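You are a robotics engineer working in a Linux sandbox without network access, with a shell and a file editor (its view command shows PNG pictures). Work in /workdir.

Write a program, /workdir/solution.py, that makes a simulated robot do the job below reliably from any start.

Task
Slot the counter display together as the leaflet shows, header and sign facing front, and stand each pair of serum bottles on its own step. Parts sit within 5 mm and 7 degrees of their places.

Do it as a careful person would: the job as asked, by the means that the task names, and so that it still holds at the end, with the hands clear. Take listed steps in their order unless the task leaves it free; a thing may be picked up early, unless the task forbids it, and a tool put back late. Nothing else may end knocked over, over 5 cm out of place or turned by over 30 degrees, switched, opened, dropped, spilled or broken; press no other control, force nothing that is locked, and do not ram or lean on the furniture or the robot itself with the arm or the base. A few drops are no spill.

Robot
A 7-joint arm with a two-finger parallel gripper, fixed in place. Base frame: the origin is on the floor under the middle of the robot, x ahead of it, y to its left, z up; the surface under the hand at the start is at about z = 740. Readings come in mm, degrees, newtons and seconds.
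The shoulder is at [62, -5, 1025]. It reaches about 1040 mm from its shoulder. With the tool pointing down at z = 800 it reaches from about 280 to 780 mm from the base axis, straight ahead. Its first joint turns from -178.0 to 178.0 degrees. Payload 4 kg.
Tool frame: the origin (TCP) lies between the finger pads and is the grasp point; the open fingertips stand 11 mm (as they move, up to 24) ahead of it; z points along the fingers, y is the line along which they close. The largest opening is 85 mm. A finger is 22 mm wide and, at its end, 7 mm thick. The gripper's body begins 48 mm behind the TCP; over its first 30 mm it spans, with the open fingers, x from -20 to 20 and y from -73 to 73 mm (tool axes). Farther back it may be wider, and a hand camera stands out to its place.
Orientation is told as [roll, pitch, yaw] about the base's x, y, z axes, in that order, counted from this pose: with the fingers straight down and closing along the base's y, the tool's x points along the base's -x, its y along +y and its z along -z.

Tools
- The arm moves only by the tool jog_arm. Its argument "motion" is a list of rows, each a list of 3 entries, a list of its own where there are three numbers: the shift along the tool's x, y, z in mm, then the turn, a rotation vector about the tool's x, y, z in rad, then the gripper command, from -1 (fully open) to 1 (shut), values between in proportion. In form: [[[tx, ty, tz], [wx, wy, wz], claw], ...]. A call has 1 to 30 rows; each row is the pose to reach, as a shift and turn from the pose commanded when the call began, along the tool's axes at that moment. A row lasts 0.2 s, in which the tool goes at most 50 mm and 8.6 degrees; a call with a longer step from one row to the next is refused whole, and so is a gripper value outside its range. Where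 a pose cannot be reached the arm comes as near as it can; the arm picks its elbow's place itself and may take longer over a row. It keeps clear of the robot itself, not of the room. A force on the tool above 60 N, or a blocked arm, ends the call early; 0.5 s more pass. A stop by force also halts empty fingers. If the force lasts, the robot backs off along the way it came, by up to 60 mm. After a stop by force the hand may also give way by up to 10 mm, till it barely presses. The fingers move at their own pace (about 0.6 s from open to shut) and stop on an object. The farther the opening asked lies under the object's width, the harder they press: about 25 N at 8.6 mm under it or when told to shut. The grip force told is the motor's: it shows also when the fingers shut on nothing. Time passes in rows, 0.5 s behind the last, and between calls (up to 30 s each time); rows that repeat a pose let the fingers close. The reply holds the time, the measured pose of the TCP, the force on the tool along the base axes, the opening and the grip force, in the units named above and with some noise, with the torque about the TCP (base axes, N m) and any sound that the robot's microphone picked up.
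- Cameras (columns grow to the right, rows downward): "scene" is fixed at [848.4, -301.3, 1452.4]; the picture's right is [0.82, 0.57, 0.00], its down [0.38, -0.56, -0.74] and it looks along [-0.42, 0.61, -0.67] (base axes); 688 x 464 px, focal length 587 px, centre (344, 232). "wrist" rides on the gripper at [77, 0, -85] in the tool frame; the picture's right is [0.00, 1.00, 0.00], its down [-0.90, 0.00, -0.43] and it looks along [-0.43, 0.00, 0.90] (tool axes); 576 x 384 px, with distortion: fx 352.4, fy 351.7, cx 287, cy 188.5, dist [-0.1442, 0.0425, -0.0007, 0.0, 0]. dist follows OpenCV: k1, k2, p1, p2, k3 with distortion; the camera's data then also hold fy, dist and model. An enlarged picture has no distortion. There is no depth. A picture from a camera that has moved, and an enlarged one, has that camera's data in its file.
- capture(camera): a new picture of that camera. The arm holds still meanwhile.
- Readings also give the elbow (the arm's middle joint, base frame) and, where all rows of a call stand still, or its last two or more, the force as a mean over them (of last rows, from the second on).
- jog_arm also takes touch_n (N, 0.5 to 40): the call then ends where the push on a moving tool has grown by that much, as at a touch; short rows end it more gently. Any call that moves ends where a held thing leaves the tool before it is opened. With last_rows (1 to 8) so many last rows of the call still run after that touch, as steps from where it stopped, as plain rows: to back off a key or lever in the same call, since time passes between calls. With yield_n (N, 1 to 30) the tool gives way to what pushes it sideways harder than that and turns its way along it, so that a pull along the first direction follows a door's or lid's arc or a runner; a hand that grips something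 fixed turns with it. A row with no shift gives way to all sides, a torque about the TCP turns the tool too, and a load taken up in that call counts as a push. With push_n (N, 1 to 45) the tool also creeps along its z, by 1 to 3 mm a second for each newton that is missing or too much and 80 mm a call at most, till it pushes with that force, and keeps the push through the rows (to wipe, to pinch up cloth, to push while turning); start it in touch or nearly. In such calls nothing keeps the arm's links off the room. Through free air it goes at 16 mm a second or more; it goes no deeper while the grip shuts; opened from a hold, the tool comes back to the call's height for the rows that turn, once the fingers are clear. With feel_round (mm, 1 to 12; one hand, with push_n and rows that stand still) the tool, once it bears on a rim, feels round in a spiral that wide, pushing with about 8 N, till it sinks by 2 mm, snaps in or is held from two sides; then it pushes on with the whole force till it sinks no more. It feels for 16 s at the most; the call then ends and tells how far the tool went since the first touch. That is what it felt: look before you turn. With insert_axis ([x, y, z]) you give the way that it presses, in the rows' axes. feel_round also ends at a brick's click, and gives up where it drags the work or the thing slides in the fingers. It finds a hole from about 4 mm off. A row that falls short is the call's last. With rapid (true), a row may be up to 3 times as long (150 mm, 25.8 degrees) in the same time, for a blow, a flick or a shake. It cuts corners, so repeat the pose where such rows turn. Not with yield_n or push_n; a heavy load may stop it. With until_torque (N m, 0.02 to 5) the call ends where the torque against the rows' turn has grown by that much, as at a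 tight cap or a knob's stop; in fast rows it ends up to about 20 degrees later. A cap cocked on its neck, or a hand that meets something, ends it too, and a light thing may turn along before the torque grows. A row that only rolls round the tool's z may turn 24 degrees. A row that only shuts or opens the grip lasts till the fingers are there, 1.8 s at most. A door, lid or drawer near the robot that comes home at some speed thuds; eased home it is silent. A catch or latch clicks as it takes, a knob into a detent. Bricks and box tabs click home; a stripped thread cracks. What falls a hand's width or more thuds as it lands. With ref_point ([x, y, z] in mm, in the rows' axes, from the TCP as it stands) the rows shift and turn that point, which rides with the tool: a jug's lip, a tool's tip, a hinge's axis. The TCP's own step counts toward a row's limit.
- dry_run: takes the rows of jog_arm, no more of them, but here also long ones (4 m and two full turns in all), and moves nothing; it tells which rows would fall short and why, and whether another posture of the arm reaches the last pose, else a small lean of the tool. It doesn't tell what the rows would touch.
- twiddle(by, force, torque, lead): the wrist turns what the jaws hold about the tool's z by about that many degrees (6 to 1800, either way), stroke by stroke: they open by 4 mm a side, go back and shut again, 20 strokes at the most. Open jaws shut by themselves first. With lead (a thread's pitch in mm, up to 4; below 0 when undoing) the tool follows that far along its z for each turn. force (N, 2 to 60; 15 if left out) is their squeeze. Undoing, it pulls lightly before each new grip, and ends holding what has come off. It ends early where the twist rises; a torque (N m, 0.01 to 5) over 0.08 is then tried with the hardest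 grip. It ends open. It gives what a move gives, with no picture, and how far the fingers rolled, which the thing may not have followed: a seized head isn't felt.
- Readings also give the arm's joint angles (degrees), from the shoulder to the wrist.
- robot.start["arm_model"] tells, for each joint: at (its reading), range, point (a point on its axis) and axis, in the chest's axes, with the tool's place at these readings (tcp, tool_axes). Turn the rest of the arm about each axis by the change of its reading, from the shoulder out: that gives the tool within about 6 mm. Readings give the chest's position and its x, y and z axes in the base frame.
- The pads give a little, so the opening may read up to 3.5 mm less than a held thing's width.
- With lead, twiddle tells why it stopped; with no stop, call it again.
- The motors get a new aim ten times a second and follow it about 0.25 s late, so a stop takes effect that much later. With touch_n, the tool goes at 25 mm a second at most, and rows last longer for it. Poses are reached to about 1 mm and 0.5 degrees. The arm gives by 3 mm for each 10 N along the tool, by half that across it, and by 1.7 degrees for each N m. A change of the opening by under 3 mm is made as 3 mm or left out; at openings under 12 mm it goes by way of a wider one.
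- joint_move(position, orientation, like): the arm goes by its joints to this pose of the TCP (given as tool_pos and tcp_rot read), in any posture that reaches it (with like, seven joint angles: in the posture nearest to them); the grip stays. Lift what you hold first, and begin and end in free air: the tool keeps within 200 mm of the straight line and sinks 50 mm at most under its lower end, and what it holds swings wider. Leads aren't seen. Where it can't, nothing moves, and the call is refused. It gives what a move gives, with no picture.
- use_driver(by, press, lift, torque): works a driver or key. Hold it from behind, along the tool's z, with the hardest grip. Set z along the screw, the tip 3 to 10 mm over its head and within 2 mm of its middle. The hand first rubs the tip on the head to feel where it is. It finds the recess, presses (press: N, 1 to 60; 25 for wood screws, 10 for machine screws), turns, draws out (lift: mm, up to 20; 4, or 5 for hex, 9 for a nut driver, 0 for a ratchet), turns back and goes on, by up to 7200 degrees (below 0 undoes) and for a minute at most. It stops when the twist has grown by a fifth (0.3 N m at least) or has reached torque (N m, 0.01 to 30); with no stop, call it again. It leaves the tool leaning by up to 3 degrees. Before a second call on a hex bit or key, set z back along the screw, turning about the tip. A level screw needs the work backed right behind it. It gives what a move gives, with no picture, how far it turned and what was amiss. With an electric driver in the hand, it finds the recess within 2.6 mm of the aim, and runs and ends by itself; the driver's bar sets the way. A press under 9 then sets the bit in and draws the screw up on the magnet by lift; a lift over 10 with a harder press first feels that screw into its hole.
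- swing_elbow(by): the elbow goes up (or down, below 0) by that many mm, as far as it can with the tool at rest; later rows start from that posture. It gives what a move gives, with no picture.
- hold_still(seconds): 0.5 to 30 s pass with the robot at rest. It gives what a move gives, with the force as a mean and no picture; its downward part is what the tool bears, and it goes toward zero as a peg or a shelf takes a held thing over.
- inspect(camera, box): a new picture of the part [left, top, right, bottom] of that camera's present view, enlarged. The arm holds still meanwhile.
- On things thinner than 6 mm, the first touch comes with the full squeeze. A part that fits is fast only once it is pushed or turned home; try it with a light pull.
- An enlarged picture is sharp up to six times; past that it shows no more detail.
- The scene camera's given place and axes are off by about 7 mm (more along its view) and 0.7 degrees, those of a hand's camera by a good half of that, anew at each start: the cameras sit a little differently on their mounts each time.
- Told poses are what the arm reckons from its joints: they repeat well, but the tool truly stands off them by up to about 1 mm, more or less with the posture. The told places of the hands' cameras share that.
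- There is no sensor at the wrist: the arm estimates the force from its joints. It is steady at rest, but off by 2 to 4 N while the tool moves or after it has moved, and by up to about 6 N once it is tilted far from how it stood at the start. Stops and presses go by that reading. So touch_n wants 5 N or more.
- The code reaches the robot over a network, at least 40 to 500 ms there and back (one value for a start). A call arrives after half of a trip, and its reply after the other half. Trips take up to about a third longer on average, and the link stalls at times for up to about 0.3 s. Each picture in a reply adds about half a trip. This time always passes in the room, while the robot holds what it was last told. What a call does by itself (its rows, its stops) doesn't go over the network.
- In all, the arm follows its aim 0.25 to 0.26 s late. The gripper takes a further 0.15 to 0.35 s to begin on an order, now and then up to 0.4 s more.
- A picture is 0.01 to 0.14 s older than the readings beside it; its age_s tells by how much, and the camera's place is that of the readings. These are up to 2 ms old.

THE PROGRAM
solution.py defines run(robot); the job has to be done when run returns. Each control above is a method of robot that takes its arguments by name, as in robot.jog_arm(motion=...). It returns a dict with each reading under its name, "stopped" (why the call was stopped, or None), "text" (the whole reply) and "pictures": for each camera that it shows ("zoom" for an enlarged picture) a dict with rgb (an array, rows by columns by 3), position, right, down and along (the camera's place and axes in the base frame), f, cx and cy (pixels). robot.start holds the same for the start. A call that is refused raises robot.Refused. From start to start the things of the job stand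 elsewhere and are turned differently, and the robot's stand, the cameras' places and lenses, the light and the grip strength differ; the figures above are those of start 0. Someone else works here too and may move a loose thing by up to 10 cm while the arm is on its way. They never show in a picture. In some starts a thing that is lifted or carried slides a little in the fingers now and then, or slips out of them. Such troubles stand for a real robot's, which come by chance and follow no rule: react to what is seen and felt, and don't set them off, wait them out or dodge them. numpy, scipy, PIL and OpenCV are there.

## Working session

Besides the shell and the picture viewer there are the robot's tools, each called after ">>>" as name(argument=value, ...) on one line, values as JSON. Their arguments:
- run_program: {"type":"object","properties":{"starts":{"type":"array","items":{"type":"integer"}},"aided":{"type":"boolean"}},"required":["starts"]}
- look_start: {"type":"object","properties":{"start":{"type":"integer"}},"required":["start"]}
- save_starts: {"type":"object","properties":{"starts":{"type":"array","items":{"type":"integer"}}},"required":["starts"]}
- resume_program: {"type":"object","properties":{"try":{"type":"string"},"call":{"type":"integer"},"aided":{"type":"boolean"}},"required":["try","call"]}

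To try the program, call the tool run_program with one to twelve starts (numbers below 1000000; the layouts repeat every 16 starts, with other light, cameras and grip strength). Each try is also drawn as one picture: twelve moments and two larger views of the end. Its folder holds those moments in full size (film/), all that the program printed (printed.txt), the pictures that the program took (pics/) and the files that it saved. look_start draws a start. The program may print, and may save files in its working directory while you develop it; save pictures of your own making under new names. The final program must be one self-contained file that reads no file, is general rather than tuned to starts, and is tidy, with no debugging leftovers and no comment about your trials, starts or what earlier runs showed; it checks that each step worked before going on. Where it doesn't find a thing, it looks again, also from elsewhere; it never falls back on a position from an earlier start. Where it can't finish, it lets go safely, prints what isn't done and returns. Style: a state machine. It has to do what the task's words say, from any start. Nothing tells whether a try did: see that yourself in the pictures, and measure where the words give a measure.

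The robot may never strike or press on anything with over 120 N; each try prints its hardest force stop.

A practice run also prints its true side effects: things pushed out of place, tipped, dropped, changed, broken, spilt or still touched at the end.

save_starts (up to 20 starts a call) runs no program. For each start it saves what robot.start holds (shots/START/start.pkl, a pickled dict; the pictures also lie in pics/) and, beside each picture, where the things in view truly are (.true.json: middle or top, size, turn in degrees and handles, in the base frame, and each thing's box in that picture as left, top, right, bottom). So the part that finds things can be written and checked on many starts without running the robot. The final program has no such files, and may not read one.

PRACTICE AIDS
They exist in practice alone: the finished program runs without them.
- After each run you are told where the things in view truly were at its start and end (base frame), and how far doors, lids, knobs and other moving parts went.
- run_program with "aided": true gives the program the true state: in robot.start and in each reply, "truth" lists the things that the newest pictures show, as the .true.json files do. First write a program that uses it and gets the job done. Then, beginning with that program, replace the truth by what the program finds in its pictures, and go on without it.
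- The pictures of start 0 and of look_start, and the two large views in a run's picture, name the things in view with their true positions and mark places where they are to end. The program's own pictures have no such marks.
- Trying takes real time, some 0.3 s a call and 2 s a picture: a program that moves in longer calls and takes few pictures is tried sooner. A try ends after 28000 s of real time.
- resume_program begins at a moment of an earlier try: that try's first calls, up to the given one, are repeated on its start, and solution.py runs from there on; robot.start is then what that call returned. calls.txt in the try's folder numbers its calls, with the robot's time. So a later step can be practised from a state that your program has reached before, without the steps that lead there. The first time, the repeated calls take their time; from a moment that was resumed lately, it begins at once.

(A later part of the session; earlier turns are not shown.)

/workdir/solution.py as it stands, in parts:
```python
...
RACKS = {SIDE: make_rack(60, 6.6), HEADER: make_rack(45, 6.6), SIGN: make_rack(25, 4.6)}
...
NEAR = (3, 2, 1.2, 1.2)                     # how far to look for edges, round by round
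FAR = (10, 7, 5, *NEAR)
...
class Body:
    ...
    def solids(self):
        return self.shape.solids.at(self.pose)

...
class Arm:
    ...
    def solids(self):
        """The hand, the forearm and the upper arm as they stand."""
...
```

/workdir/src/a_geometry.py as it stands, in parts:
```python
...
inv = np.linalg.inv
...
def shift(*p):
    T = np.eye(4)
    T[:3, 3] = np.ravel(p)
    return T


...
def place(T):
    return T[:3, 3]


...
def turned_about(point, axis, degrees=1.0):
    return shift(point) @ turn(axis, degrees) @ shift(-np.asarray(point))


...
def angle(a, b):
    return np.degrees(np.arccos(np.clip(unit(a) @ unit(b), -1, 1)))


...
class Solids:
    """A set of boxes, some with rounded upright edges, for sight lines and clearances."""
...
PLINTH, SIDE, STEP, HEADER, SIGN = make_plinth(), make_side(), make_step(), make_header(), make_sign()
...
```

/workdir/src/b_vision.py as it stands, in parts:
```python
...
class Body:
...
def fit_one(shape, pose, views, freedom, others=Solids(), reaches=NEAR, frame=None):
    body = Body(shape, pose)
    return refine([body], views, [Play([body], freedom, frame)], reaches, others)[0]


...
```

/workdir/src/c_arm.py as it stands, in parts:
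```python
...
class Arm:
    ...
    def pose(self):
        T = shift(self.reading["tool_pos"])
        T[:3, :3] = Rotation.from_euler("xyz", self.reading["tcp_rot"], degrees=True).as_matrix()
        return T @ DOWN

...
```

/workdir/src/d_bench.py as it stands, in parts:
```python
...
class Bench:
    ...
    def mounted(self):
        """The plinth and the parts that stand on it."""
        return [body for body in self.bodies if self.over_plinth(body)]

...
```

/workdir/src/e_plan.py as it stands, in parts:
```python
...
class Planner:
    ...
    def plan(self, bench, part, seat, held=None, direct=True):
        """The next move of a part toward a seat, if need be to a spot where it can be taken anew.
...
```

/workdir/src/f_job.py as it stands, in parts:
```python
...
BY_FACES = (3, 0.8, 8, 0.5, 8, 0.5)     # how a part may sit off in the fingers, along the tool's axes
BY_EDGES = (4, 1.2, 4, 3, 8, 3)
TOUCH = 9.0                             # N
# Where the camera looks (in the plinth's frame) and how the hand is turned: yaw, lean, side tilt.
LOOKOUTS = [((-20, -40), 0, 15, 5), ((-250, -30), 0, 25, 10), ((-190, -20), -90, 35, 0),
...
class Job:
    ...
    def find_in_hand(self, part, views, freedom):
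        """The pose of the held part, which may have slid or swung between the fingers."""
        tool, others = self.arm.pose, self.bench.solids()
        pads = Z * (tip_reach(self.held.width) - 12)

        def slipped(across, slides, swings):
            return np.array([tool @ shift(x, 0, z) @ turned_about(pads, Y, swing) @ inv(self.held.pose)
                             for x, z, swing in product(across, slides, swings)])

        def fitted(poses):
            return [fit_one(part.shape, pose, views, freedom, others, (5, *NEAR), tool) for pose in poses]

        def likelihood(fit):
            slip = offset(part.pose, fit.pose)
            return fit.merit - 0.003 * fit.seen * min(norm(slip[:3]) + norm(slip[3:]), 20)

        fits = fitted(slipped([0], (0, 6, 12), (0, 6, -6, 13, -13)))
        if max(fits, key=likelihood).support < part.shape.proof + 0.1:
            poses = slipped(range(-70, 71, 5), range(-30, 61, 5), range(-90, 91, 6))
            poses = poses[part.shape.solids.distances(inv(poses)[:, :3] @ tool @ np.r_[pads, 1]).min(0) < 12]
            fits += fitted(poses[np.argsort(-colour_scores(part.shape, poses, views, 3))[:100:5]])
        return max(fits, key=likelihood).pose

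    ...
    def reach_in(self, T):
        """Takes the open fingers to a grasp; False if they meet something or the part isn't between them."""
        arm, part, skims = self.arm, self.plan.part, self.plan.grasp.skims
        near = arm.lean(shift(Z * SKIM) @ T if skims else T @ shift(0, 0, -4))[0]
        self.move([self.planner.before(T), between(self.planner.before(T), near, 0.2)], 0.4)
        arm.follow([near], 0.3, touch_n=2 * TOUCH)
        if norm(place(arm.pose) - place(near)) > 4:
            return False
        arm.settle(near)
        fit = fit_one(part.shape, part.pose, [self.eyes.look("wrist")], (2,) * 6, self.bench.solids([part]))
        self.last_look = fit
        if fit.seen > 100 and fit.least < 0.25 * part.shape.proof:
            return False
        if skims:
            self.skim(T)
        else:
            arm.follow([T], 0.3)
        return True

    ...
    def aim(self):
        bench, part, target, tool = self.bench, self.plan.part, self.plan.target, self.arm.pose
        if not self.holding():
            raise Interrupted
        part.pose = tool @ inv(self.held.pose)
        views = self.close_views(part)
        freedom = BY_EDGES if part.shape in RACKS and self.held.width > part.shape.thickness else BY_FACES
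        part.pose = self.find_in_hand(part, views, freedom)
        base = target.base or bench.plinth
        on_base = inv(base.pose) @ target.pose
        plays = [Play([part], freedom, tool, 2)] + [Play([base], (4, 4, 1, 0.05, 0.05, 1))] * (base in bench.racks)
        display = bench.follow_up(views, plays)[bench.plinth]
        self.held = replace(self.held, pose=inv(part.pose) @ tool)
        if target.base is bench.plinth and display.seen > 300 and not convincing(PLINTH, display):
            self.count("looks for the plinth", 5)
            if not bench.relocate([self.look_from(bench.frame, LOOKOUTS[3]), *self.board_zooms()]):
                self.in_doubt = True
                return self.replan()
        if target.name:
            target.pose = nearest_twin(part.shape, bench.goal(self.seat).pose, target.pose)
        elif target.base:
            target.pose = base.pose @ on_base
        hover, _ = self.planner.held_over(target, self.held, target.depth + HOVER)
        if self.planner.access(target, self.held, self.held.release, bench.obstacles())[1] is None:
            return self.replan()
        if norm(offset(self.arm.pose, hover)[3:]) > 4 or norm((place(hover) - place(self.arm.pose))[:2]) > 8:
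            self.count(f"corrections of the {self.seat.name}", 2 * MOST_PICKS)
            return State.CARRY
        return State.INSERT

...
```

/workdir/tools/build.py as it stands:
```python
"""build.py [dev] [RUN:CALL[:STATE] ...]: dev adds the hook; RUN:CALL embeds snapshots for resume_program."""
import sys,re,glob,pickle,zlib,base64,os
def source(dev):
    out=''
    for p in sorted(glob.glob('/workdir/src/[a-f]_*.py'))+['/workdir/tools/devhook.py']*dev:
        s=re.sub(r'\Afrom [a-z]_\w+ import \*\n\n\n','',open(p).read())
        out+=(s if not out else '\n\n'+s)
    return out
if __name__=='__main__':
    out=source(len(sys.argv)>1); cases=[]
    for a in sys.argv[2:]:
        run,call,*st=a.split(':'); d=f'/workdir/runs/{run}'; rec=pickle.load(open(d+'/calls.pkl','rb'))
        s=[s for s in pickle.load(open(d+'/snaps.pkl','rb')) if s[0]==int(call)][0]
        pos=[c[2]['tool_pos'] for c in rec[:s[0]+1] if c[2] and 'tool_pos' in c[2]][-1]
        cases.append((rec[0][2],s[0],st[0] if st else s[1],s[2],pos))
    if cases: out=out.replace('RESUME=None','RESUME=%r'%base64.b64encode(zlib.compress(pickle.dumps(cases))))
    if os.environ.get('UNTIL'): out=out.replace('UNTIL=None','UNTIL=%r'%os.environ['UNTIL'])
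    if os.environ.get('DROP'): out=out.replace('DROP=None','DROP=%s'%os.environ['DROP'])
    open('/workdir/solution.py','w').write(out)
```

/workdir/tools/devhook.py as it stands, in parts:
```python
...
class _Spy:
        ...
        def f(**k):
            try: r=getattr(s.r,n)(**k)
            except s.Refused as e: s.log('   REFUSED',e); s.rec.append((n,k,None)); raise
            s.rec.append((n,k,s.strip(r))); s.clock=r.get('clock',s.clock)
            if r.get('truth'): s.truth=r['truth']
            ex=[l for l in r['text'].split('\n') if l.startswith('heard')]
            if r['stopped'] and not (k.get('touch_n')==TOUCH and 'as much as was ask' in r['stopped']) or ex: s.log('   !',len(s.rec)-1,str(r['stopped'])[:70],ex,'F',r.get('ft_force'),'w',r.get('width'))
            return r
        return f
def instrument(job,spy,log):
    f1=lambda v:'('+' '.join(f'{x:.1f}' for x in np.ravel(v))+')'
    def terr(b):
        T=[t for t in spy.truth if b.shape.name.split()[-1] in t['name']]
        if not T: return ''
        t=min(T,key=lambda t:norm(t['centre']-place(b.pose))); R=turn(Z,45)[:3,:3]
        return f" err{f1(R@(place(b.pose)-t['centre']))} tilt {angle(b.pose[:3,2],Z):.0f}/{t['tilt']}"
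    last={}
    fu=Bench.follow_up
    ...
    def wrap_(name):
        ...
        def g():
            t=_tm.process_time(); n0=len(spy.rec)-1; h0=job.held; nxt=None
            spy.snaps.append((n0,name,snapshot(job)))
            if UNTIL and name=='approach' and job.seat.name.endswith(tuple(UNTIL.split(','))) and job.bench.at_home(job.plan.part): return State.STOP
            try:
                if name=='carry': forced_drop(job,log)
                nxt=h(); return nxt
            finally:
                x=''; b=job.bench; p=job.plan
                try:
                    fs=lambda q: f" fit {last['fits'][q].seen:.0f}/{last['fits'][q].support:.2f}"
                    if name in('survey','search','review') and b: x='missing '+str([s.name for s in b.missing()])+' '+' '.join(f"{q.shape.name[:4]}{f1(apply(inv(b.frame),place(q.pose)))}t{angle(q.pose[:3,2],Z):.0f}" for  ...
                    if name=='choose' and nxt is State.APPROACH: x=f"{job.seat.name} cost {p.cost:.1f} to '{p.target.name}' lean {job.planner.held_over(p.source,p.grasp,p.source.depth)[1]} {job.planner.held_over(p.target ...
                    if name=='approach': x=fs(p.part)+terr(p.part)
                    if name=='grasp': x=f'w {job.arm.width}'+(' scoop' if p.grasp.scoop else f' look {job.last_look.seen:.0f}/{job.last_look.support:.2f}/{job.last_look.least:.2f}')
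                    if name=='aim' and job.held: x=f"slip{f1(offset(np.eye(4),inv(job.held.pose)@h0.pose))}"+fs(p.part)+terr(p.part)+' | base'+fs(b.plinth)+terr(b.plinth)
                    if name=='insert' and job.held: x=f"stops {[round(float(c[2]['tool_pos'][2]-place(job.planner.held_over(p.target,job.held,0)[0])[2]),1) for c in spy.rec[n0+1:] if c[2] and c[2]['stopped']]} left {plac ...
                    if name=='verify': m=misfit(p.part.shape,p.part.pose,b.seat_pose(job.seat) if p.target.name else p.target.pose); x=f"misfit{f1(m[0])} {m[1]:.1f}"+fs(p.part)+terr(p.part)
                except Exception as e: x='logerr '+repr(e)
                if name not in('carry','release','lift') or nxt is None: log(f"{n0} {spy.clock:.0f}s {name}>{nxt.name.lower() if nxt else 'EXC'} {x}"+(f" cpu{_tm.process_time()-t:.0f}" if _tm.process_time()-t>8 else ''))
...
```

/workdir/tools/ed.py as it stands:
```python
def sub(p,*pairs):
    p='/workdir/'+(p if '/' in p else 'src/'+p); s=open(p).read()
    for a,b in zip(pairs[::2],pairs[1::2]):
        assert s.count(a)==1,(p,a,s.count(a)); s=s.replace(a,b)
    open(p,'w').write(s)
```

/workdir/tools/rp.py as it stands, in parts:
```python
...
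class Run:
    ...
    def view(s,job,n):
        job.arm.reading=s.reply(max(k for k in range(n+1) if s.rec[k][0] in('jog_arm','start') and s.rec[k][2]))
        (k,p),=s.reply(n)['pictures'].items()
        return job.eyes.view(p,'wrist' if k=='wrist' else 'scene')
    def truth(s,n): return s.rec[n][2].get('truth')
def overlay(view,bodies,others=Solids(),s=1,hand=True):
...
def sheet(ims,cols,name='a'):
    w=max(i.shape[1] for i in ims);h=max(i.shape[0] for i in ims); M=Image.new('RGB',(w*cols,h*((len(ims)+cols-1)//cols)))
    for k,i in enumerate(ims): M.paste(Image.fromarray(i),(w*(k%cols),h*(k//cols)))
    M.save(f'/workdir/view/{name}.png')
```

```bash
cd /workdir && PYTHONPATH=tools:$PYTHONPATH python - <<'E'
from ed import sub
sub('f_job.py',
'''BY_EDGES = (4, 1.2, 4, 3, 8, 3)
''','''BY_EDGES = (4, 1.2, 4, 3, 8, 3)
BY_RIM = (6, 3, 8, 6, 8, 6)
''',
'''        tool, others = self.arm.pose, self.bench.solids()
        pads''','''        tool, others = self.arm.pose, self.bench.solids()
        reaches = FAR[1:] if self.held.scoop else FAR[2:]
        pads''',
'''others, (5, *NEAR), tool) for pose in poses]''','''others, reaches, tool) for pose in poses]''',
'''        freedom = BY_EDGES if part.shape in RACKS and self.held.width > part.shape.thickness else BY_FACES
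''','''        by_edges = part.shape in RACKS and self.held.width > part.shape.thickness
        freedom = BY_RIM if self.held.scoop else BY_EDGES if by_edges else BY_FACES
''')
E
UNTIL=bottle python tools/build.py dev 030_start218:189 030_start212:166 030_start216:166 && ls -la solution.py; cat runs/036_start218/log.txt | cut -c1-200 | head -30
```

```text
-rw-r--r-- 1 agent agent 134587 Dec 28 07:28 solution.py
189 0s choose>approach header cost 12.8 to '' lean 0.0 0.0 tilt 40 39 w6 at(-160.0 -85.6 52.5)t0 cpu30
189 297s approach>grasp  fit 1897/0.87 err(1.0 -1.5 -1.1) tilt 85/85
193 318s grasp>lift w 6.1 scoop
205 324s aim>carry slip(-7.2 1.1 1.7 0.4 5.5 2.2) fit 1012/0.73 err(-3.0 -1.4 1.3) tilt 5/4 | base fit 1601/0.96 err(1.5 -0.4 -0.7) tilt 0/0
208 326s aim>insert slip(-2.2 -0.9 0.2 1.2 1.4 0.2) fit 984/0.80 err(-6.1 -1.3 2.6) tilt 2/6 | base fit 1542/0.95 err(0.6 -0.3 -0.9) tilt 0/0
210 336s insert>aim stops [9.9, 9.9] left 35.4 F(2.7 1.4 1.6) probes 7
217 336s aim>carry slip(8.1 2.0 4.2 2.4 3.6 0.5) fit 1006/0.68 err(-9.9 8.9 3.8) tilt 4/7 | base fit 1424/0.94 err(1.2 -0.3 -0.8) tilt 0/0
220 338s aim>insert slip(1.0 0.2 2.4 1.6 0.8 0.8) fit 995/0.71 err(-10.6 11.5 2.3) tilt 2/10 | base fit 1326/0.95 err(0.9 -0.4 -1.1) tilt 0/0
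222 345s insert>release stops [-2.6] left -2.6 F(-0.6 -0.9 1.0) probes 6
229 350s verify>search misfit(-1.2 -2.1 -2.9) 4.6 fit 1373/0.19 err(24.9 7.5 31.3) tilt 4/90
231 364s search>choose missing [] head(-180.2 -94.5 14.2)t90 err(0.9 -0.3 -1.0) tilt 0/0 cpu24
240 364s choose>approach header cost 11.4 to '' lean 0.0 0.0 tilt 50 14 w6 at(-158.4 -85.8 48.9)t0 cpu30
240 401s approach>grasp  fit 2577/0.95 err(0.6 -0.4 -0.5) tilt 90/90
244 417s grasp>lift w 6.4 scoop
255 422s aim>carry slip(8.9 2.1 1.6 2.6 2.5 0.6) fit 934/0.72 err(-5.6 9.6 0.3) tilt 4/5 | base fit 767/0.85 err(1.7 -0.2 -1.4) tilt 0/0
258 424s aim>insert slip(2.4 0.4 0.9 2.1 -0.2 0.6) fit 913/0.75 err(-7.7 11.3 -1.0) tilt 2/8 | base fit 610/0.89 err(1.3 -0.2 -1.6) tilt 0/0
260 430s insert>release stops [0.7] left 0.7 F(-0.7 2.0 -0.5) probes 7
267 435s verify>search misfit(2.4 -1.7 -3.2) 7.4 fit 848/0.15 err(24.8 14.4 31.4) tilt 7/90
269 448s search>choose missing [] head(-180.8 -98.0 14.2)t90 err(0.8 -0.4 -0.8) tilt 0/0 cpu24
278 448s choose>approach header cost 11.3 to '' lean 0.0 0.0 tilt 50 14 w6 at(-158.1 -85.4 49.2)t0 cpu30
278 486s approach>grasp  fit 2600/0.95 err(0.0 -0.7 -0.7) tilt 90/90
282 502s grasp>lift w 6.4 scoop
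293 507s aim>carry slip(8.2 2.4 1.9 2.9 3.8 0.3) fit 932/0.72 err(-7.5 10.7 1.7) tilt 5/6 | base fit 746/0.85 err(1.6 -0.2 -1.4) tilt 0/0
296 509s aim>insert slip(2.4 0.0 1.4 0.9 -0.2 0.4) fit 925/0.73 err(-8.1 13.7 0.1) tilt 1/9 | base fit 671/0.81 err(1.4 0.1 -1.3) tilt 0/0
298 516s insert>release stops [-0.1] left -0.1 F(3.8 1.4 -0.7) probes 7
305 520s verify>search misfit(2.6 -0.0 -4.4) 8.1 fit 854/0.16 err(23.1 15.0 30.4) tilt 8/90
307 534s search>choose missing [] head(-179.8 -97.3 14.3)t90 err(1.5 -0.4 -0.8) tilt 0/0 cpu22
316 534s choose>approach header cost 11.3 to '' lean 0.0 0.0 tilt 50 14 w6 at(-158.2 -85.0 49.4)t0 cpu30
316 571s approach>grasp  fit 2579/0.95 err(0.5 0.2 -0.3) tilt 90/90
320 587s grasp>lift w 6.4 scoop
```

>>> resume_program(try="030_start218", call=189, aided=true)

```text
start 218: the program ran to its end; ended at 720 s after 259 calls; force stops 0; side effects: none; picture: runs/037_start218/film.png
truly, at the start (base frame, mm): display side middle [454.0, 468.0, 824.0], turned -45.0 degrees; display side middle [412.0, 511.0, 824.0], turned -45.0 degrees; display step middle [853.0, 288.0, 763.0], turned -45.0 degrees; serum bottle middle [570.0, 239.0, 782.0], turned -20.0 degrees; serum bottle middle [436.0, 355.0, 782.0], turned 142.0 degrees; display step middle [797.0, 231.0, 763.0], turned -45.0 degrees; serum bottle middle [652.0, 157.0, 782.0], turned 30.0 degrees; serum bottle middle [529.0, 280.0, 782.0], turned -45.0 degrees; display step middle [740.0, 175.0, 763.0], turned -45.0 degrees; serum bottle middle [488.0, 321.0, 782.0], turned -70.0 degrees; serum bottle middle [611.0, 198.0, 782.0], turned 5.0 degrees; display header middle [503.0, 645.0, 800.0], turned -45.0 degrees; display sign middle [348.0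, 581.0, 769.0], turned -45.0 degrees
truly, at the end (base frame, mm): display side middle [684.0, 372.0, 830.0], turned -46.0 degrees; display side middle [587.0, 473.0, 830.0], turned -46.0 degrees; display step middle [668.0, 454.0, 867.0], turned -46.0 degrees; serum bottle middle [570.0, 237.0, 782.0], turned -20.0 degrees; serum bottle middle [436.0, 353.0, 782.0], turned 142.0 degrees; display step middle [629.0, 417.0, 837.0], turned -46.0 degrees; serum bottle middle [652.0, 155.0, 782.0], turned 30.0 degrees; serum bottle middle [529.0, 278.0, 782.0], turned -45.0 degrees; display step middle [591.0, 380.0, 807.0], turned -46.0 degrees; serum bottle middle [488.0, 319.0, 782.0], turned -70.0 degrees; serum bottle middle [611.0, 196.0, 782.0], turned 5.0 degrees; display header middle [693.0, 479.0, 912.0], turned -46.0 degrees; display sign middle [349.0, 580.0, 769.0], turned -45.0 degrees; display plinth middle [629.0, 415.0, 761.0], turned -46.0 degrees; display work board middle [600.0, 385.0, 750.0], turned -45.0 degrees; display leaflet middle [890.0, 527.0, 873.0], turned -51.0 degrees
Not done: left purple bottle, right purple bottle, left yellow bottle, right yellow bottle, left pink bottle, right pink bottle, sign
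```

```bash
cd /workdir && cut -c1-200 runs/037_start218/log.txt | head -30
```

```text
189 0s choose>approach header cost 12.8 to '' lean 0.0 0.0 tilt 40 39 w6 at(-160.0 -85.6 52.5)t0 cpu36
189 297s approach>grasp  fit 1915/0.87 err(1.4 -1.0 -0.8) tilt 85/85
193 318s grasp>lift w 6.1 scoop
205 324s aim>carry slip(-7.3 -0.2 7.3 -0.8 8.6 4.4) fit 997/0.55 err(-10.1 6.0 3.1) tilt 9/9 | base fit 1568/0.93 err(6.7 -0.2 0.1) tilt 0/0
208 329s aim>insert slip(-1.3 0.4 10.1 1.9 0.8 1.2) fit 1009/0.66 err(-12.9 9.5 -6.3) tilt 2/14 | base fit 1374/0.86 err(7.5 0.4 -0.2) tilt 0/0
210 336s insert>release stops [] left -9.2 F(1.6 -0.5 3.7) probes 7
217 340s verify>search misfit(-2.0 -1.3 -5.6) 9.1 fit 1129/0.12 err(26.4 5.6 33.3) tilt 9/90
219 354s search>choose missing [] side(-62.9 12.7 81.2)t4 step(3.6 -50.0 58.7)t0 step(6.9 3.0 88.8)t0 step(9.9 55.5 118.7)t0 head(-181.9 -93.0 14.8)t90 err(13.4 -0.1 0.4) tilt 0/0 cpu21
228 354s choose>search  cpu17
228 398s search>choose missing [] side(78.2 9.7 81.5)t2 side(-63.2 11.8 81.6)t4 step(3.5 -50.4 59.3)t0 step(7.0 2.6 89.1)t1 step(10.0 55.0 118.9)t0 head(-181.6 -93.3 15.3)t90 err(13.7 -0.3 0.5) tilt 0
237 398s choose>approach top step cost 11.0 to 'top step' lean 10.0 9.75 tilt 0 0 w44
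237 406s approach>grasp  fit 973/0.97 err(0.8 -1.2 0.3) tilt 0/0
241 415s grasp>lift w 46.4 look 386/0.98/0.98
251 418s aim>insert slip(-0.5 0.7 4.0 -0.4 -0.7 -0.2) fit 717/0.71 err(1.0 0.4 -0.9) tilt 10/1 | base fit 2364/0.91 err(7.7 -1.1 -1.6) tilt 0/0
253 427s insert>release stops [] left 0.5 F(1.8 0.8 3.6) probes 7
261 432s verify>choose misfit(-0.1 -0.3 1.0) 0.5 fit 1024/0.98 err(0.8 -0.5 0.1) tilt 0/0
263 432s choose>approach header cost 11.2 to '' lean 0.0 0.0 tilt 50 19 w6 at(-157.5 -85.5 53.5)t0 cpu29
263 469s approach>grasp  fit 2454/0.95 err(0.4 -0.6 -0.4) tilt 90/90
267 485s grasp>lift w 6.4 scoop
278 489s aim>carry slip(17.9 3.2 1.9 5.6 3.6 0.5) fit 921/0.74 err(-9.1 18.8 4.0) tilt 6/5 | base fit 832/0.94 err(1.0 0.0 -0.6) tilt 0/0
281 491s aim>insert slip(1.5 1.0 9.4 3.4 -0.3 1.0) fit 996/0.70 err(-10.2 22.9 -6.6) tilt 3/10 | base fit 683/0.81 err(-2.4 0.4 -0.6) tilt 0/0
283 497s insert>release stops [] left -9.3 F(1.7 1.9 1.4) probes 7
290 502s verify>search misfit(-0.4 -0.0 -9.3) 4.1 fit 923/0.21 err(22.3 21.4 31.6) tilt 4/90
292 516s search>choose missing [] head(-179.7 -108.5 14.5)t90 err(0.7 0.1 -0.4) tilt 0/0 cpu19
301 516s choose>approach header cost 11.2 to '' lean 0.0 0.0 tilt 50 12 w6 at(-158.2 -86.2 55.6)t0 cpu27
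301 552s approach>grasp  fit 2703/0.95 err(0.1 -0.6 -0.4) tilt 90/90
305 568s grasp>lift w 6.4 scoop
316 573s aim>carry slip(-0.6 -0.1 -0.4 -4.6 2.4 -0.3) fit 1276/0.73 err(1.7 -0.2 0.2) tilt 5/5 | base fit 743/0.83 err(1.2 0.4 -0.8) tilt 0/0
319 575s aim>insert slip(0.1 -0.1 0.5 1.5 -0.4 0.5) fit 1377/0.67 err(-0.1 -1.3 -1.6) tilt 2/0 | base fit 624/0.86 err(1.0 0.2 -1.2) tilt 0/0
321 584s insert>aim stops [12.8, 12.8] left 35.4 F(2.3 0.7 -0.9) probes 7
```

>>> resume_program(try="030_start212", call=166, aided=true)

```text
start 212: the program ran to its end; ended at 401 s after 53 calls; force stops 0; side effects: none; picture: runs/038_start212/film.png
truly, at the start (base frame, mm): display side middle [383.0, 468.0, 824.0], turned -45.0 degrees; display side middle [341.0, 511.0, 824.0], turned -45.0 degrees; display step middle [783.0, 288.0, 763.0], turned -45.0 degrees; serum bottle middle [503.0, 256.0, 782.0], turned -175.0 degrees; serum bottle middle [376.0, 362.0, 782.0], turned -95.0 degrees; display step middle [726.0, 231.0, 763.0], turned -45.0 degrees; serum bottle middle [581.0, 157.0, 782.0], turned 30.0 degrees; serum bottle middle [458.0, 280.0, 782.0], turned -45.0 degrees; display step middle [670.0, 175.0, 763.0], turned -45.0 degrees; serum bottle middle [417.0, 321.0, 782.0], turned -70.0 degrees; serum bottle middle [540.0, 198.0, 782.0], turned 5.0 degrees; display header middle [433.0, 645.0, 800.0], turned -45.0 degrees; display sign middle [277.0, 581.0, 769.0], turned -45.0 degrees; display work board middle [528.0, 387.0, 750.0], turned -45.0 degrees; display plinth middle [557.0, 416.0, 761.0], turned -45.0 degrees
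truly, at the end (base frame, mm): display side middle [616.0, 373.0, 830.0], turned -45.0 degrees; display side middle [516.0, 472.0, 830.0], turned -45.0 degrees; display step middle [597.0, 455.0, 867.0], turned -45.0 degrees; serum bottle middle [503.0, 256.0, 782.0], turned -175.0 degrees; serum bottle middle [376.0, 362.0, 782.0], turned -95.0 degrees; display step middle [561.0, 417.0, 837.0], turned -45.0 degrees; serum bottle middle [581.0, 157.0, 782.0], turned 30.0 degrees; serum bottle middle [458.0, 280.0, 782.0], turned -45.0 degrees; display step middle [523.0, 379.0, 807.0], turned -45.0 degrees; serum bottle middle [417.0, 321.0, 782.0], turned -70.0 degrees; serum bottle middle [540.0, 198.0, 782.0], turned 5.0 degrees; display header middle [622.0, 480.0, 912.0], turned -45.0 degrees; display sign middle [277.0, 582.0, 769.0], turned -45.0 degrees; display plinth middle [559.0, 416.0, 761.0], turned -45.0 degrees; display work board middle [528.0, 387.0, 750.0], turned -45.0 degrees; display leaflet middle [732.0, 650.0, 873.0], turned -60.0 degrees
Not done: left purple bottle, right purple bottle, left yellow bottle, right yellow bottle, left pink bottle, right pink bottle, sign
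```

>>> resume_program(try="030_start216", call=166, aided=true)

```text
start 216: the program ran to its end; ended at 362 s after 60 calls; force stops 0; side effects: none; picture: runs/039_start216/film.png
truly, at the start (base frame, mm): display side middle [383.0, 468.0, 824.0], turned -45.0 degrees; display side middle [341.0, 511.0, 824.0], turned -45.0 degrees; display step middle [783.0, 288.0, 763.0], turned -45.0 degrees; serum bottle middle [499.0, 239.0, 782.0], turned -20.0 degrees; serum bottle middle [376.0, 362.0, 782.0], turned -95.0 degrees; display step middle [726.0, 231.0, 763.0], turned -45.0 degrees; serum bottle middle [581.0, 157.0, 782.0], turned 30.0 degrees; serum bottle middle [458.0, 280.0, 782.0], turned -45.0 degrees; display step middle [670.0, 175.0, 763.0], turned -45.0 degrees; serum bottle middle [417.0, 321.0, 782.0], turned -70.0 degrees; serum bottle middle [540.0, 198.0, 782.0], turned 5.0 degrees; display header middle [433.0, 645.0, 800.0], turned -45.0 degrees; display sign middle [277.0, 581.0, 769.0], turned -45.0 degrees; display work board middle [528.0, 387.0, 750.0], turned -45.0 degrees; display plinth middle [557.0, 416.0, 761.0], turned -45.0 degrees
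truly, at the end (base frame, mm): display side middle [615.0, 373.0, 830.0], turned -45.0 degrees; display side middle [516.0, 472.0, 830.0], turned -45.0 degrees; display step middle [597.0, 454.0, 867.0], turned -45.0 degrees; serum bottle middle [499.0, 239.0, 782.0], turned -20.0 degrees; serum bottle middle [376.0, 362.0, 782.0], turned -95.0 degrees; display step middle [559.0, 417.0, 837.0], turned -45.0 degrees; serum bottle middle [581.0, 157.0, 782.0], turned 30.0 degrees; serum bottle middle [458.0, 280.0, 782.0], turned -45.0 degrees; display step middle [522.0, 379.0, 807.0], turned -45.0 degrees; serum bottle middle [417.0, 321.0, 782.0], turned -70.0 degrees; serum bottle middle [540.0, 198.0, 782.0], turned 5.0 degrees; display header middle [622.0, 479.0, 912.0], turned -45.0 degrees; display sign middle [277.0, 581.0, 769.0], turned -45.0 degrees; display plinth middle [558.0, 416.0, 761.0], turned -45.0 degrees; display work board middle [528.0, 387.0, 750.0], turned -45.0 degrees; display leaflet middle [734.0, 629.0, 873.0], turned -47.0 degrees
Not done: left purple bottle, right purple bottle, left yellow bottle, right yellow bottle, left pink bottle, right pink bottle, sign
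```

```bash
cd /workdir && cut -c1-200 runs/037_start218/log.txt | tail -n +31; for d in 038_start212 039_start216; do echo $d; cut -c1-200 runs/$d/log.txt; done
cat > /tmp/s6.py <<'E'
from rp import *
r=Run('037_start218'); ims=[]
for n in (190,191,206,207,209,210,218,219,221,223,225):
    if r.rec[n][2] and r.truth(n): print(n,r.rec[n][0],[(t['name'][8:],t['centre'],t['yaw'],t['tilt']) for t in r.truth(n) if 'plinth' in t['name'] or 'header' in t['name']])
for a in (205,208):
    job=r.job(a,'aim'); b=job.bench; print(place(b.plinth.pose))
    views=[r.view(job,a+1),r.view(job,a+2)]
    j2=r.job(a+3 if a==205 else 210); print(place(j2.bench.plinth.pose))
    hp=job.arm.pose@inv(j2.held.pose)
    ims+=[overlay(v,j2.bench.mounted()+[Body(HEADER,hp)],Solids()) for v in views]
sheet(ims,2)
E
PYTHONPATH=tools:$PYTHONPATH python /tmp/s6.py
```

```text
328 584s aim>insert slip(0.0 0.4 0.6 -1.1 0.1 -0.4) fit 1339/0.81 err(1.2 -0.6 -1.4) tilt 1/1 | base fit 629/0.81 err(1.3 0.4 -1.2) tilt 0/0
330 592s insert>aim stops [11.8, 11.6] left 35.0 F(1.9 -0.1 -1.2) probes 6
337 592s aim>insert slip(-0.0 -0.1 -0.5 1.1 0.0 -0.0) fit 1366/0.73 err(1.5 -0.1 -0.6) tilt 1/1 | base fit 610/0.85 err(1.1 0.5 -1.1) tilt 0/0
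339 600s insert>aim stops [13.0, 12.9] left 35.1 F(2.7 1.3 -1.1) probes 5
346 600s aim>insert slip(0.3 -0.0 0.0 -0.3 -0.1 0.1) fit 1340/0.81 err(0.9 -0.0 -0.8) tilt 1/1 | base fit 604/0.81 err(1.2 0.6 -1.0) tilt 0/0
348 608s insert>aim stops [11.9, 11.9] left 35.3 F(1.9 0.8 -0.8) probes 4
355 608s aim>insert slip(0.3 0.4 -0.6 1.3 -0.4 0.4) fit 1361/0.67 err(0.4 -0.9 -0.4) tilt 1/1 | base fit 632/0.78 err(1.4 0.7 -1.2) tilt 0/0
357 617s insert>aim stops [13.1, 13.1] left 35.8 F(2.8 1.6 0.2) probes 3
364 617s aim>insert slip(-0.3 -0.2 0.3 -1.4 0.1 -0.4) fit 1340/0.81 err(1.6 -0.4 -0.7) tilt 1/1 | base fit 674/0.81 err(1.5 0.3 -1.2) tilt 0/0
366 625s insert>aim stops [12.2, 12.2] left 35.1 F(1.7 1.7 0.7) probes 2
373 625s aim>insert slip(0.1 -0.2 0.0 0.6 -0.2 0.2) fit 1342/0.68 err(0.9 -0.4 -1.2) tilt 1/1 | base fit 586/0.84 err(0.9 0.6 -1.3) tilt 0/0
375 633s insert>aim stops [12.8, 12.8] left 35.2 F(0.5 1.6 -1.8) probes 1
382 633s aim>insert slip(0.2 0.0 0.2 -0.3 0.0 -0.2) fit 1359/0.80 err(1.1 -0.4 -1.4) tilt 0/1 | base fit 686/0.82 err(1.0 0.6 -1.1) tilt 0/0
384 641s insert>carry stops [10.2, 10.1] left 33.0 F(1.7 0.2 -3.0) probes 8
392 645s aim>insert slip(-0.0 0.6 6.8 0.8 0.4 -0.0) fit 1310/0.69 err(0.6 2.1 -7.9) tilt 1/0 | base fit 318/0.61 err(1.2 0.3 -1.2) tilt 0/0
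394 654s insert>aim stops [2.6, 2.6] left 34.8 F(1.7 3.3 -0.7) probes 7
401 654s aim>insert slip(-2.5 1.7 4.2 0.3 1.4 -0.4) fit 918/0.85 err(1.7 1.7 -11.8) tilt 2/0 | base fit 359/0.65 err(1.0 0.5 -1.2) tilt 0/0
403 660s insert>release stops [] left -9.0 F(1.7 -0.4 -1.1) probes 6
410 664s verify>search misfit(-2.4 -0.1 -2.8) 0.3 fit 1449/0.75 err(1.5 -0.1 -0.4) tilt 0/0
412 678s search>choose missing [] head(-217.9 -87.8 50.6)t0 err(1.8 0.5 -1.5) tilt 0/0
421 678s choose>approach header cost 5.9 to 'header' lean 0.0 16.0 tilt 5 5 w6
421 688s approach>grasp  fit 858/0.97 err(1.8 0.3 -0.4) tilt 0/0
425 697s grasp>lift w 6.1 look 173/0.95/0.95
435 703s aim>insert slip(0.6 1.5 2.0 -0.3 0.7 -0.1) fit 1032/0.81 err(1.7 -0.9 -0.7) tilt 16/16 | base fit 3606/0.95 err(1.0 -1.3 -1.4) tilt 0/0
437 710s insert>release stops [16.4] left 16.4 F(1.6 0.0 -0.1) probes 7
444 715s verify>choose misfit(-0.8 0.6 1.7) 0.1 fit 2547/0.89 err(1.2 -1.0 0.5) tilt 0/0
446 715s choose>approach left purple bottle cost 1.3 to 'left purple bottle' lean 0.0 0.0 tilt 19 20 w26
038_start212
166 0s choose>approach header cost 9.3 to '' lean 0.0 0.0 tilt 50 0 w6 at(-160.0 -85.4 52.5)t0 cpu39
166 318s approach>grasp  fit 1668/0.90 err(-0.4 0.3 -1.5) tilt 90/90
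170 335s grasp>lift w 6.0 scoop
181 343s aim>insert slip(-0.7 -1.8 -1.8 -1.7 0.4 0.0) fit 2050/0.98 err(-1.0 1.1 -1.9) tilt 2/2 | base fit 1025/0.90 err(-1.4 0.2 -1.3) tilt 0/0
183 352s insert>release stops [0.5] left 0.5 F(-1.9 -0.1 1.1) probes 7
190 357s verify>choose misfit(-0.3 0.4 0.1) 0.2 fit 2122/0.94 err(-0.3 1.0 -1.6) tilt 0/0
192 357s choose>approach header cost 3.5 to 'header' lean 0.0 8.25 tilt 0 0 w6
192 363s approach>grasp  fit 1987/0.99 err(-0.6 0.9 -1.9) tilt 0/0
196 374s grasp>lift w 6.0 look 166/0.96/0.98
206 381s aim>insert slip(-0.9 0.6 -0.4 -0.2 0.2 0.0) fit 1317/0.91 err(-1.2 1.1 -2.1) tilt 9/9 | base fit 2716/0.97 err(-1.6 0.6 -1.0) tilt 0/0
208 390s insert>release stops [10.7] left 10.7 F(-0.3 0.4 -0.1) probes 7
215 395s verify>choose misfit(-0.4 1.4 0.9) 0.0 fit 2409/0.83 err(-2.1 0.7 -0.4) tilt 0/0
217 395s choose>approach left purple bottle cost 0.2 to 'left purple bottle' lean 0.0 0.0 tilt 5 5 w26
039_start216
166 0s choose>approach header cost 9.4 to '' lean 0.0 0.0 tilt 50 0 w6 at(-159.6 -85.4 52.5)t0 cpu46
166 285s approach>grasp  fit 1590/0.90 err(0.1 0.3 -1.4) tilt 90/90
170 300s grasp>lift w 6.0 scoop
181 306s aim>insert slip(2.6 -0.5 -2.2 -1.0 -0.3 -0.1) fit 1966/0.98 err(-0.1 0.8 -1.7) tilt 1/1 | base fit 1168/0.94 err(0.5 0.5 -1.3) tilt 0/0
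183 314s insert>aim stops [12.3, 12.6] left 34.8 F(0.0 1.0 -1.8) probes 7
188 314s aim>insert slip(0.2 0.6 0.0 0.8 -0.5 0.1) fit 1997/0.97 err(0.2 0.6 -1.7) tilt 1/1 | base fit 1140/0.92 err(0.8 0.6 -1.4) tilt 0/0
190 321s insert>release stops [0.5] left 0.5 F(0.6 -0.5 0.5) probes 6
197 325s verify>choose misfit(-0.7 -0.1 0.8) 0.2 fit 2077/0.94 err(0.6 0.7 -0.9) tilt 0/0
199 325s choose>approach header cost 3.6 to 'header' lean 0.0 8.5 tilt 0 0 w6
199 330s approach>grasp  fit 1911/0.97 err(0.4 0.5 -0.6) tilt 0/0
203 339s grasp>lift w 6.0 look 168/0.95/0.95
213 346s aim>insert slip(-0.5 0.9 1.1 -0.0 -0.0 -0.0) fit 1332/0.89 err(1.3 0.8 -1.6) tilt 9/9 | base fit 2796/0.97 err(0.2 0.2 -0.7) tilt 0/0
215 352s insert>release stops [9.7] left 9.7 F(0.0 -0.3 0.0) probes 7
222 357s verify>choose misfit(0.8 0.7 1.1) 0.1 fit 2472/0.87 err(0.0 0.5 0.1) tilt 0/0
224 357s choose>approach left purple bottle cost 0.2 to 'left purple bottle' lean 0.0 0.0 tilt 5 5 w26
190 jog_arm [('header', [481.0, 487.0, 771.0], 15.0, 85), ('plinth', [628.0, 412.0, 761.0], -45.0, 0)]
191 jog_arm [('header', [481.0, 487.0, 771.0], 15.0, 85), ('plinth', [628.0, 412.0, 761.0], -45.0, 0)]
206 capture [('header', [465.0, 456.0, 838.0], 38.0, 9), ('plinth', [629.0, 415.0, 761.0], -46.0, 0)]
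207 inspect [('header', [465.0, 456.0, 838.0], 38.0, 9), ('plinth', [629.0, 415.0, 761.0], -46.0, 0)]
209 capture [('header', [460.0, 454.0, 832.0], 42.0, 14), ('plinth', [629.0, 415.0, 761.0], -46.0, 0)]
210 inspect [('header', [460.0, 454.0, 832.0], 42.0, 14), ('plinth', [629.0, 415.0, 761.0], -46.0, 0)]
218 capture [('header', [433.0, 478.0, 763.0], 42.0, 90), ('plinth', [629.0, 415.0, 761.0], -46.0, 0)]
219 inspect [('header', [433.0, 478.0, 763.0], 42.0, 90), ('plinth', [629.0, 415.0, 761.0], -46.0, 0)]
221 jog_arm [('header', [433.0, 478.0, 763.0], 42.0, 90), ('plinth', [629.0, 415.0, 761.0], -46.0, 0)]
223 jog_arm [('header', [433.0, 478.0, 763.0], 42.0, 90), ('plinth', [629.0, 415.0, 761.0], -46.0, 0)]
225 jog_arm [('header', [433.0, 478.0, 763.0], 42.0, 90), ('plinth', [629.0, 415.0, 761.0], -46.0, 0)]
[627.93 410.27 760.25]
[633.59 410.16 761.05]
[633.59 410.16 761.05]
[634.64 409.98 760.84]
```

View /workdir/view/a.png

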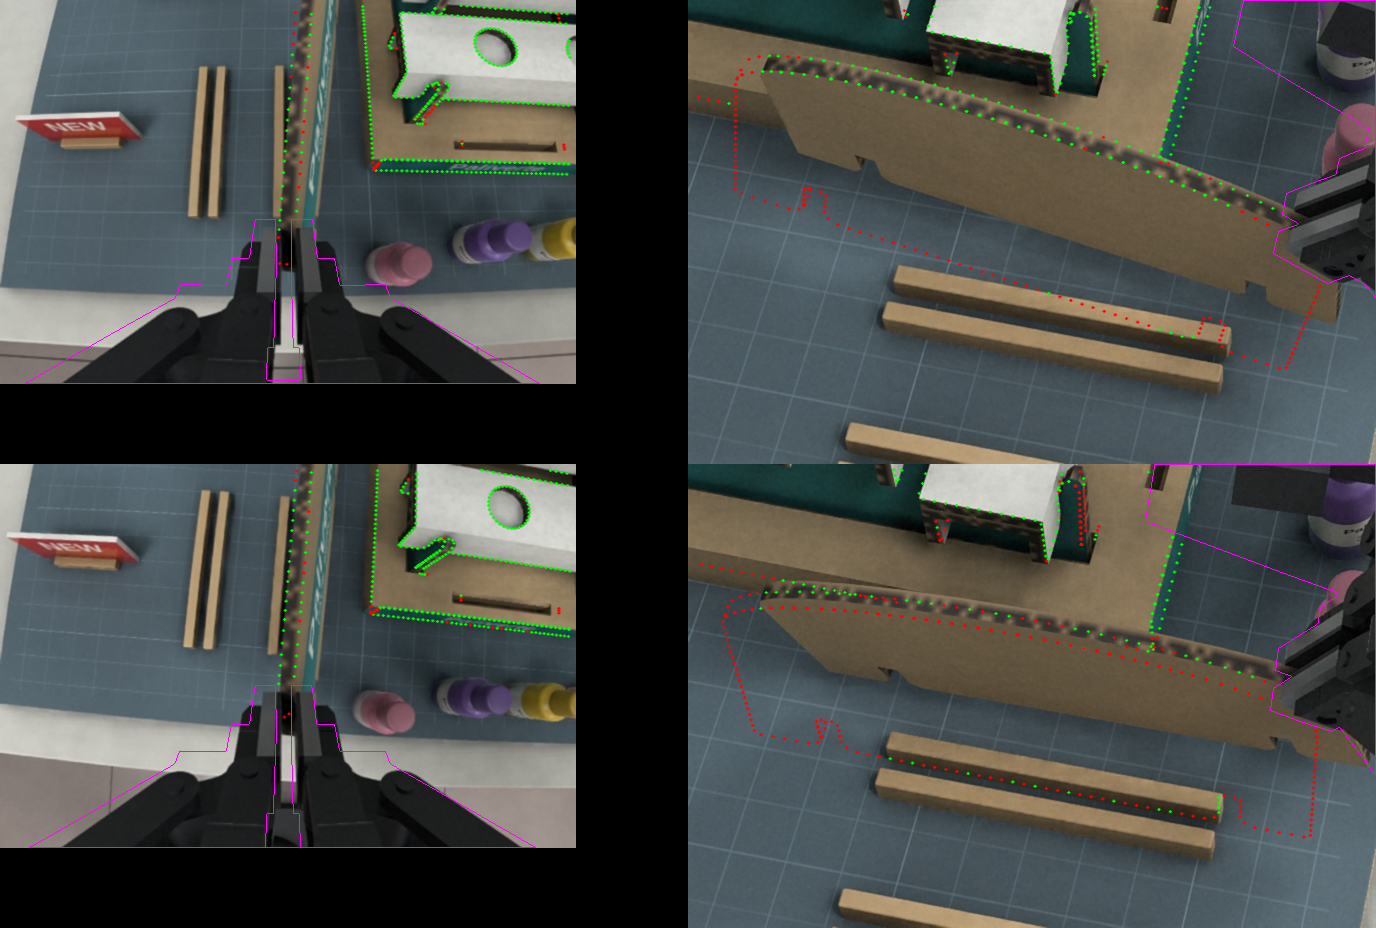

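```bash
cd /workdir && PYTHONPATH=tools:$PYTHONPATH python - <<'E'
from ed import sub
sub('f_job.py',
'''        reaches = FAR[1:] if self.held.scoop else FAR[2:]
''','',
'''others, reaches, tool) for pose in poses]''','''others, FAR[2:], tool) for pose in poses]''',
'''        def slipped(across, slides, swings):
            return np.array([tool @ shift(x, 0, z) @ turned_about(pads, Y, swing) @ inv(self.held.pose)
                             for x, z, swing in product(across, slides, swings)])
''','''        def slipped(across, slides, swings, tilts=(0,)):
            return np.array([tool @ shift(x, 0, z) @ turned_about(pads, (tilt, swing, 0)) @ inv(self.held.pose)
                             for x, z, swing, tilt in product(across, slides, swings, tilts)])
''',
'''        fits = fitted(slipped([0], (0, 6, 12), (0, 6, -6, 13, -13)))
''','''        if self.held.scoop:
            fits = fitted(slipped([0], [0], range(-16, 17, 4), range(-10, 11, 5)))
        else:
            fits = fitted(slipped([0], (0, 6, 12), (0, 6, -6, 13, -13)))
''')
E
cat > /tmp/s7.py <<'E'
from rp import *
import time
for run in ('037_start218','036_start218','038_start212','039_start216'):
    r=Run(run)
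    for a,name,_ in r.snaps:
        if name!='aim': continue
        job=r.job(a,'aim')
        if not job.held.scoop: continue
        b=job.bench; part=job.plan.part; tool=job.arm.pose
        views=[r.view(job,a+1),r.view(job,a+2)]; part.pose=tool@inv(job.held.pose)
        t=[t for t in r.truth(a+1) if 'header' in t['name']][0]; t0=time.time()
        P=job.find_in_hand(part,views,BY_RIM); f=fit_one(HEADER,P,views,BY_RIM,b.solids(),NEAR,tool)
        print(run,a,'prior err',np.round(place(part.pose)-t['centre'],1),'fit',np.round(place(P)-t['centre'],1),'tilt %.0f/%d'%(angle(P[:3,2],Z),t['tilt']),'sup %.2f'%f.support,'t%.1f'%(time.time()-t0))
E
PYTHONPATH=tools:$PYTHONPATH python /tmp/s7.py
```

```text
037_start218 205 prior err [-10.3  12.1  -2.6] fit [ 1.1 -1.2 -1.5] tilt 9/9 sup 0.80 t1.9
037_start218 208 prior err [-4.5 11.3  1.8] fit [ 4.  -3.1 -9.9] tilt 15/14 sup 0.64 t1.9
037_start218 278 prior err [-4.9  1.8 -5.8] fit [ 0.5 -0.8 -0.1] tilt 5/5 sup 0.74 t1.7
037_start218 281 prior err [ 7.4 19.8  2.4] fit [ 1.5 -0.8 -1.4] tilt 10/10 sup 0.71 t1.7
037_start218 316 prior err [-4.4  1.3 -2.9] fit [ 0.8 -1.4 -0.6] tilt 5/5 sup 0.73 t1.8
037_start218 319 prior err [ 0.4 -1.7 -0.7] fit [ 0.3 -1.4 -1.4] tilt 0/0 sup 0.81 t2.0
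037_start218 328 prior err [ 0.1 -0.4 -1. ] fit [ 1.2 -1.3 -1.5] tilt 1/1 sup 0.81 t2.0
037_start218 337 prior err [ 2.1 -2.1 -1.2] fit [ 0.8 -1.3 -0.8] tilt 1/1 sup 0.74 t2.1
037_start218 346 prior err [ 0.2 -0.5 -0.7] fit [ 0.3 -0.9 -1. ] tilt 1/1 sup 0.81 t2.1
037_start218 355 prior err [ 0.5 -1.4 -0.7] fit [-0.7 -1.2 -0.9] tilt 1/1 sup 0.66 t2.3
037_start218 364 prior err [ 0.1 -0.4 -0.5] fit [ 0.7 -1.4 -1.3] tilt 1/1 sup 0.81 t2.0
037_start218 373 prior err [ 1.1 -1.4 -0.9] fit [-0.  -1.3 -0.9] tilt 0/1 sup 0.69 t2.2
037_start218 382 prior err [ 0.2 -1.2 -1.2] fit [ 0.2 -1.4 -1.2] tilt 0/1 sup 0.81 t2.2
037_start218 392 prior err [ 1.3 -0.6 -1.5] fit [ 0.9 -0.8 -1.5] tilt 1/0 sup 0.73 t2.0
037_start218 401 prior err [ 1.8  0.5 -8.7] fit [ 1.8 -1.1 -3.3] tilt 0/0 sup 0.78 t2.0
036_start218 205 prior err [-4.7  3.2 -2.9] fit [ 1.  -1.6 -0.9] tilt 4/4 sup 0.72 t2.3
036_start218 208 prior err [-2.9  1.8  1.6] fit [ 0.4 -0.9 -0.1] tilt 5/6 sup 0.74 t2.2
036_start218 217 prior err [-7.9  2.1 -3.2] fit [ 0.3 -1.7 -0.4] tilt 7/7 sup 0.76 t2.1
036_start218 220 prior err [-0.1 12.5  2.5] fit [ 0.9 -1.4 -0.8] tilt 10/10 sup 0.78 t2.3
036_start218 255 prior err [-5.   1.8 -3.4] fit [ 1.1 -1.4 -0.9] tilt 5/5 sup 0.76 t2.2
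036_start218 258 prior err [ 2.2 10.6 -0.3] fit [ 0.5 -1.4 -0.7] tilt 8/8 sup 0.76 t2.1
036_start218 293 prior err [-5.6  3.1 -3.2] fit [ 1.  -0.9 -0.9] tilt 6/6 sup 0.78 t2.0
036_start218 296 prior err [ 2.8 12.2  0.3] fit [ 0.9 -1.6 -1.4] tilt 9/9 sup 0.78 t1.9
036_start218 331 prior err [-4.8  2.9 -2.4] fit [ 1.2 -1.3 -1.2] tilt 7/7 sup 0.76 t2.3
036_start218 334 prior err [ 2.2 11.2 -0.8] fit [ 0.7 -1.3 -1.5] tilt 8/8 sup 0.76 t2.1
036_start218 369 prior err [-4.7  1.8 -3.1] fit [ 0.8 -1.6 -1. ] tilt 5/5 sup 0.73 t2.0
036_start218 372 prior err [0.8 7.7 0.1] fit [ 1.2 -1.1 -1.7] tilt 8/8 sup 0.74 t1.9
036_start218 407 prior err [-3.7  2.3 -3.5] fit [ 0.1 -0.7 -0.4] tilt 5/5 sup 0.73 t1.9
036_start218 410 prior err [ 2.8  9.7 -1.6] fit [ 0.8 -1.8 -1.4] tilt 7/7 sup 0.70 t1.8
036_start218 483 prior err [-6.6  5.5 -2.6] fit [ 1.1 -0.8 -1.2] tilt 9/9 sup 0.80 t1.8
036_start218 486 prior err [-4.   4.8  2.3] fit [ 0.2 -1.  -0.8] tilt 8/9 sup 0.83 t2.0
036_start218 489 prior err [-4.4  8.6  0.4] fit [ 0.6 -1.7 -1. ] tilt 13/13 sup 0.82 t2.0
038_start212 181 prior err [-0.1  1.8 -3.7] fit [-0.1  1.4 -1.7] tilt 2/2 sup 0.98 t3.1
039_start216 181 prior err [-1.6 -0.5 -3.9] fit [ 0.2  0.3 -1.8] tilt 1/1 sup 0.98 t3.4
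039_start216 188 prior err [ 1.1  0.3 -1.7] fit [ 0.4  0.1 -2. ] tilt 1/1 sup 0.97 t3.4
```

```bash
cd /workdir && PYTHONPATH=tools:$PYTHONPATH python - <<'E'
from ed import sub
sub('f_job.py','''        self.last_look = fit
''','')
sub('tools/devhook.py','''def instrument(job,spy,log):''','''_fo=fit_one; _LAST=[None]
def fit_one(*a,**k):
    _LAST[0]=_fo(*a,**k); return _LAST[0]
def instrument(job,spy,log):''',
"f' look {job.last_look.seen:.0f}/{job.last_look.support:.2f}/{job.last_look.least:.2f}'","f' look {_LAST[0].seen:.0f}/{_LAST[0].support:.2f}/{_LAST[0].least:.2f}'")
E
python tools/build.py dev
```

```text
(no output)
```

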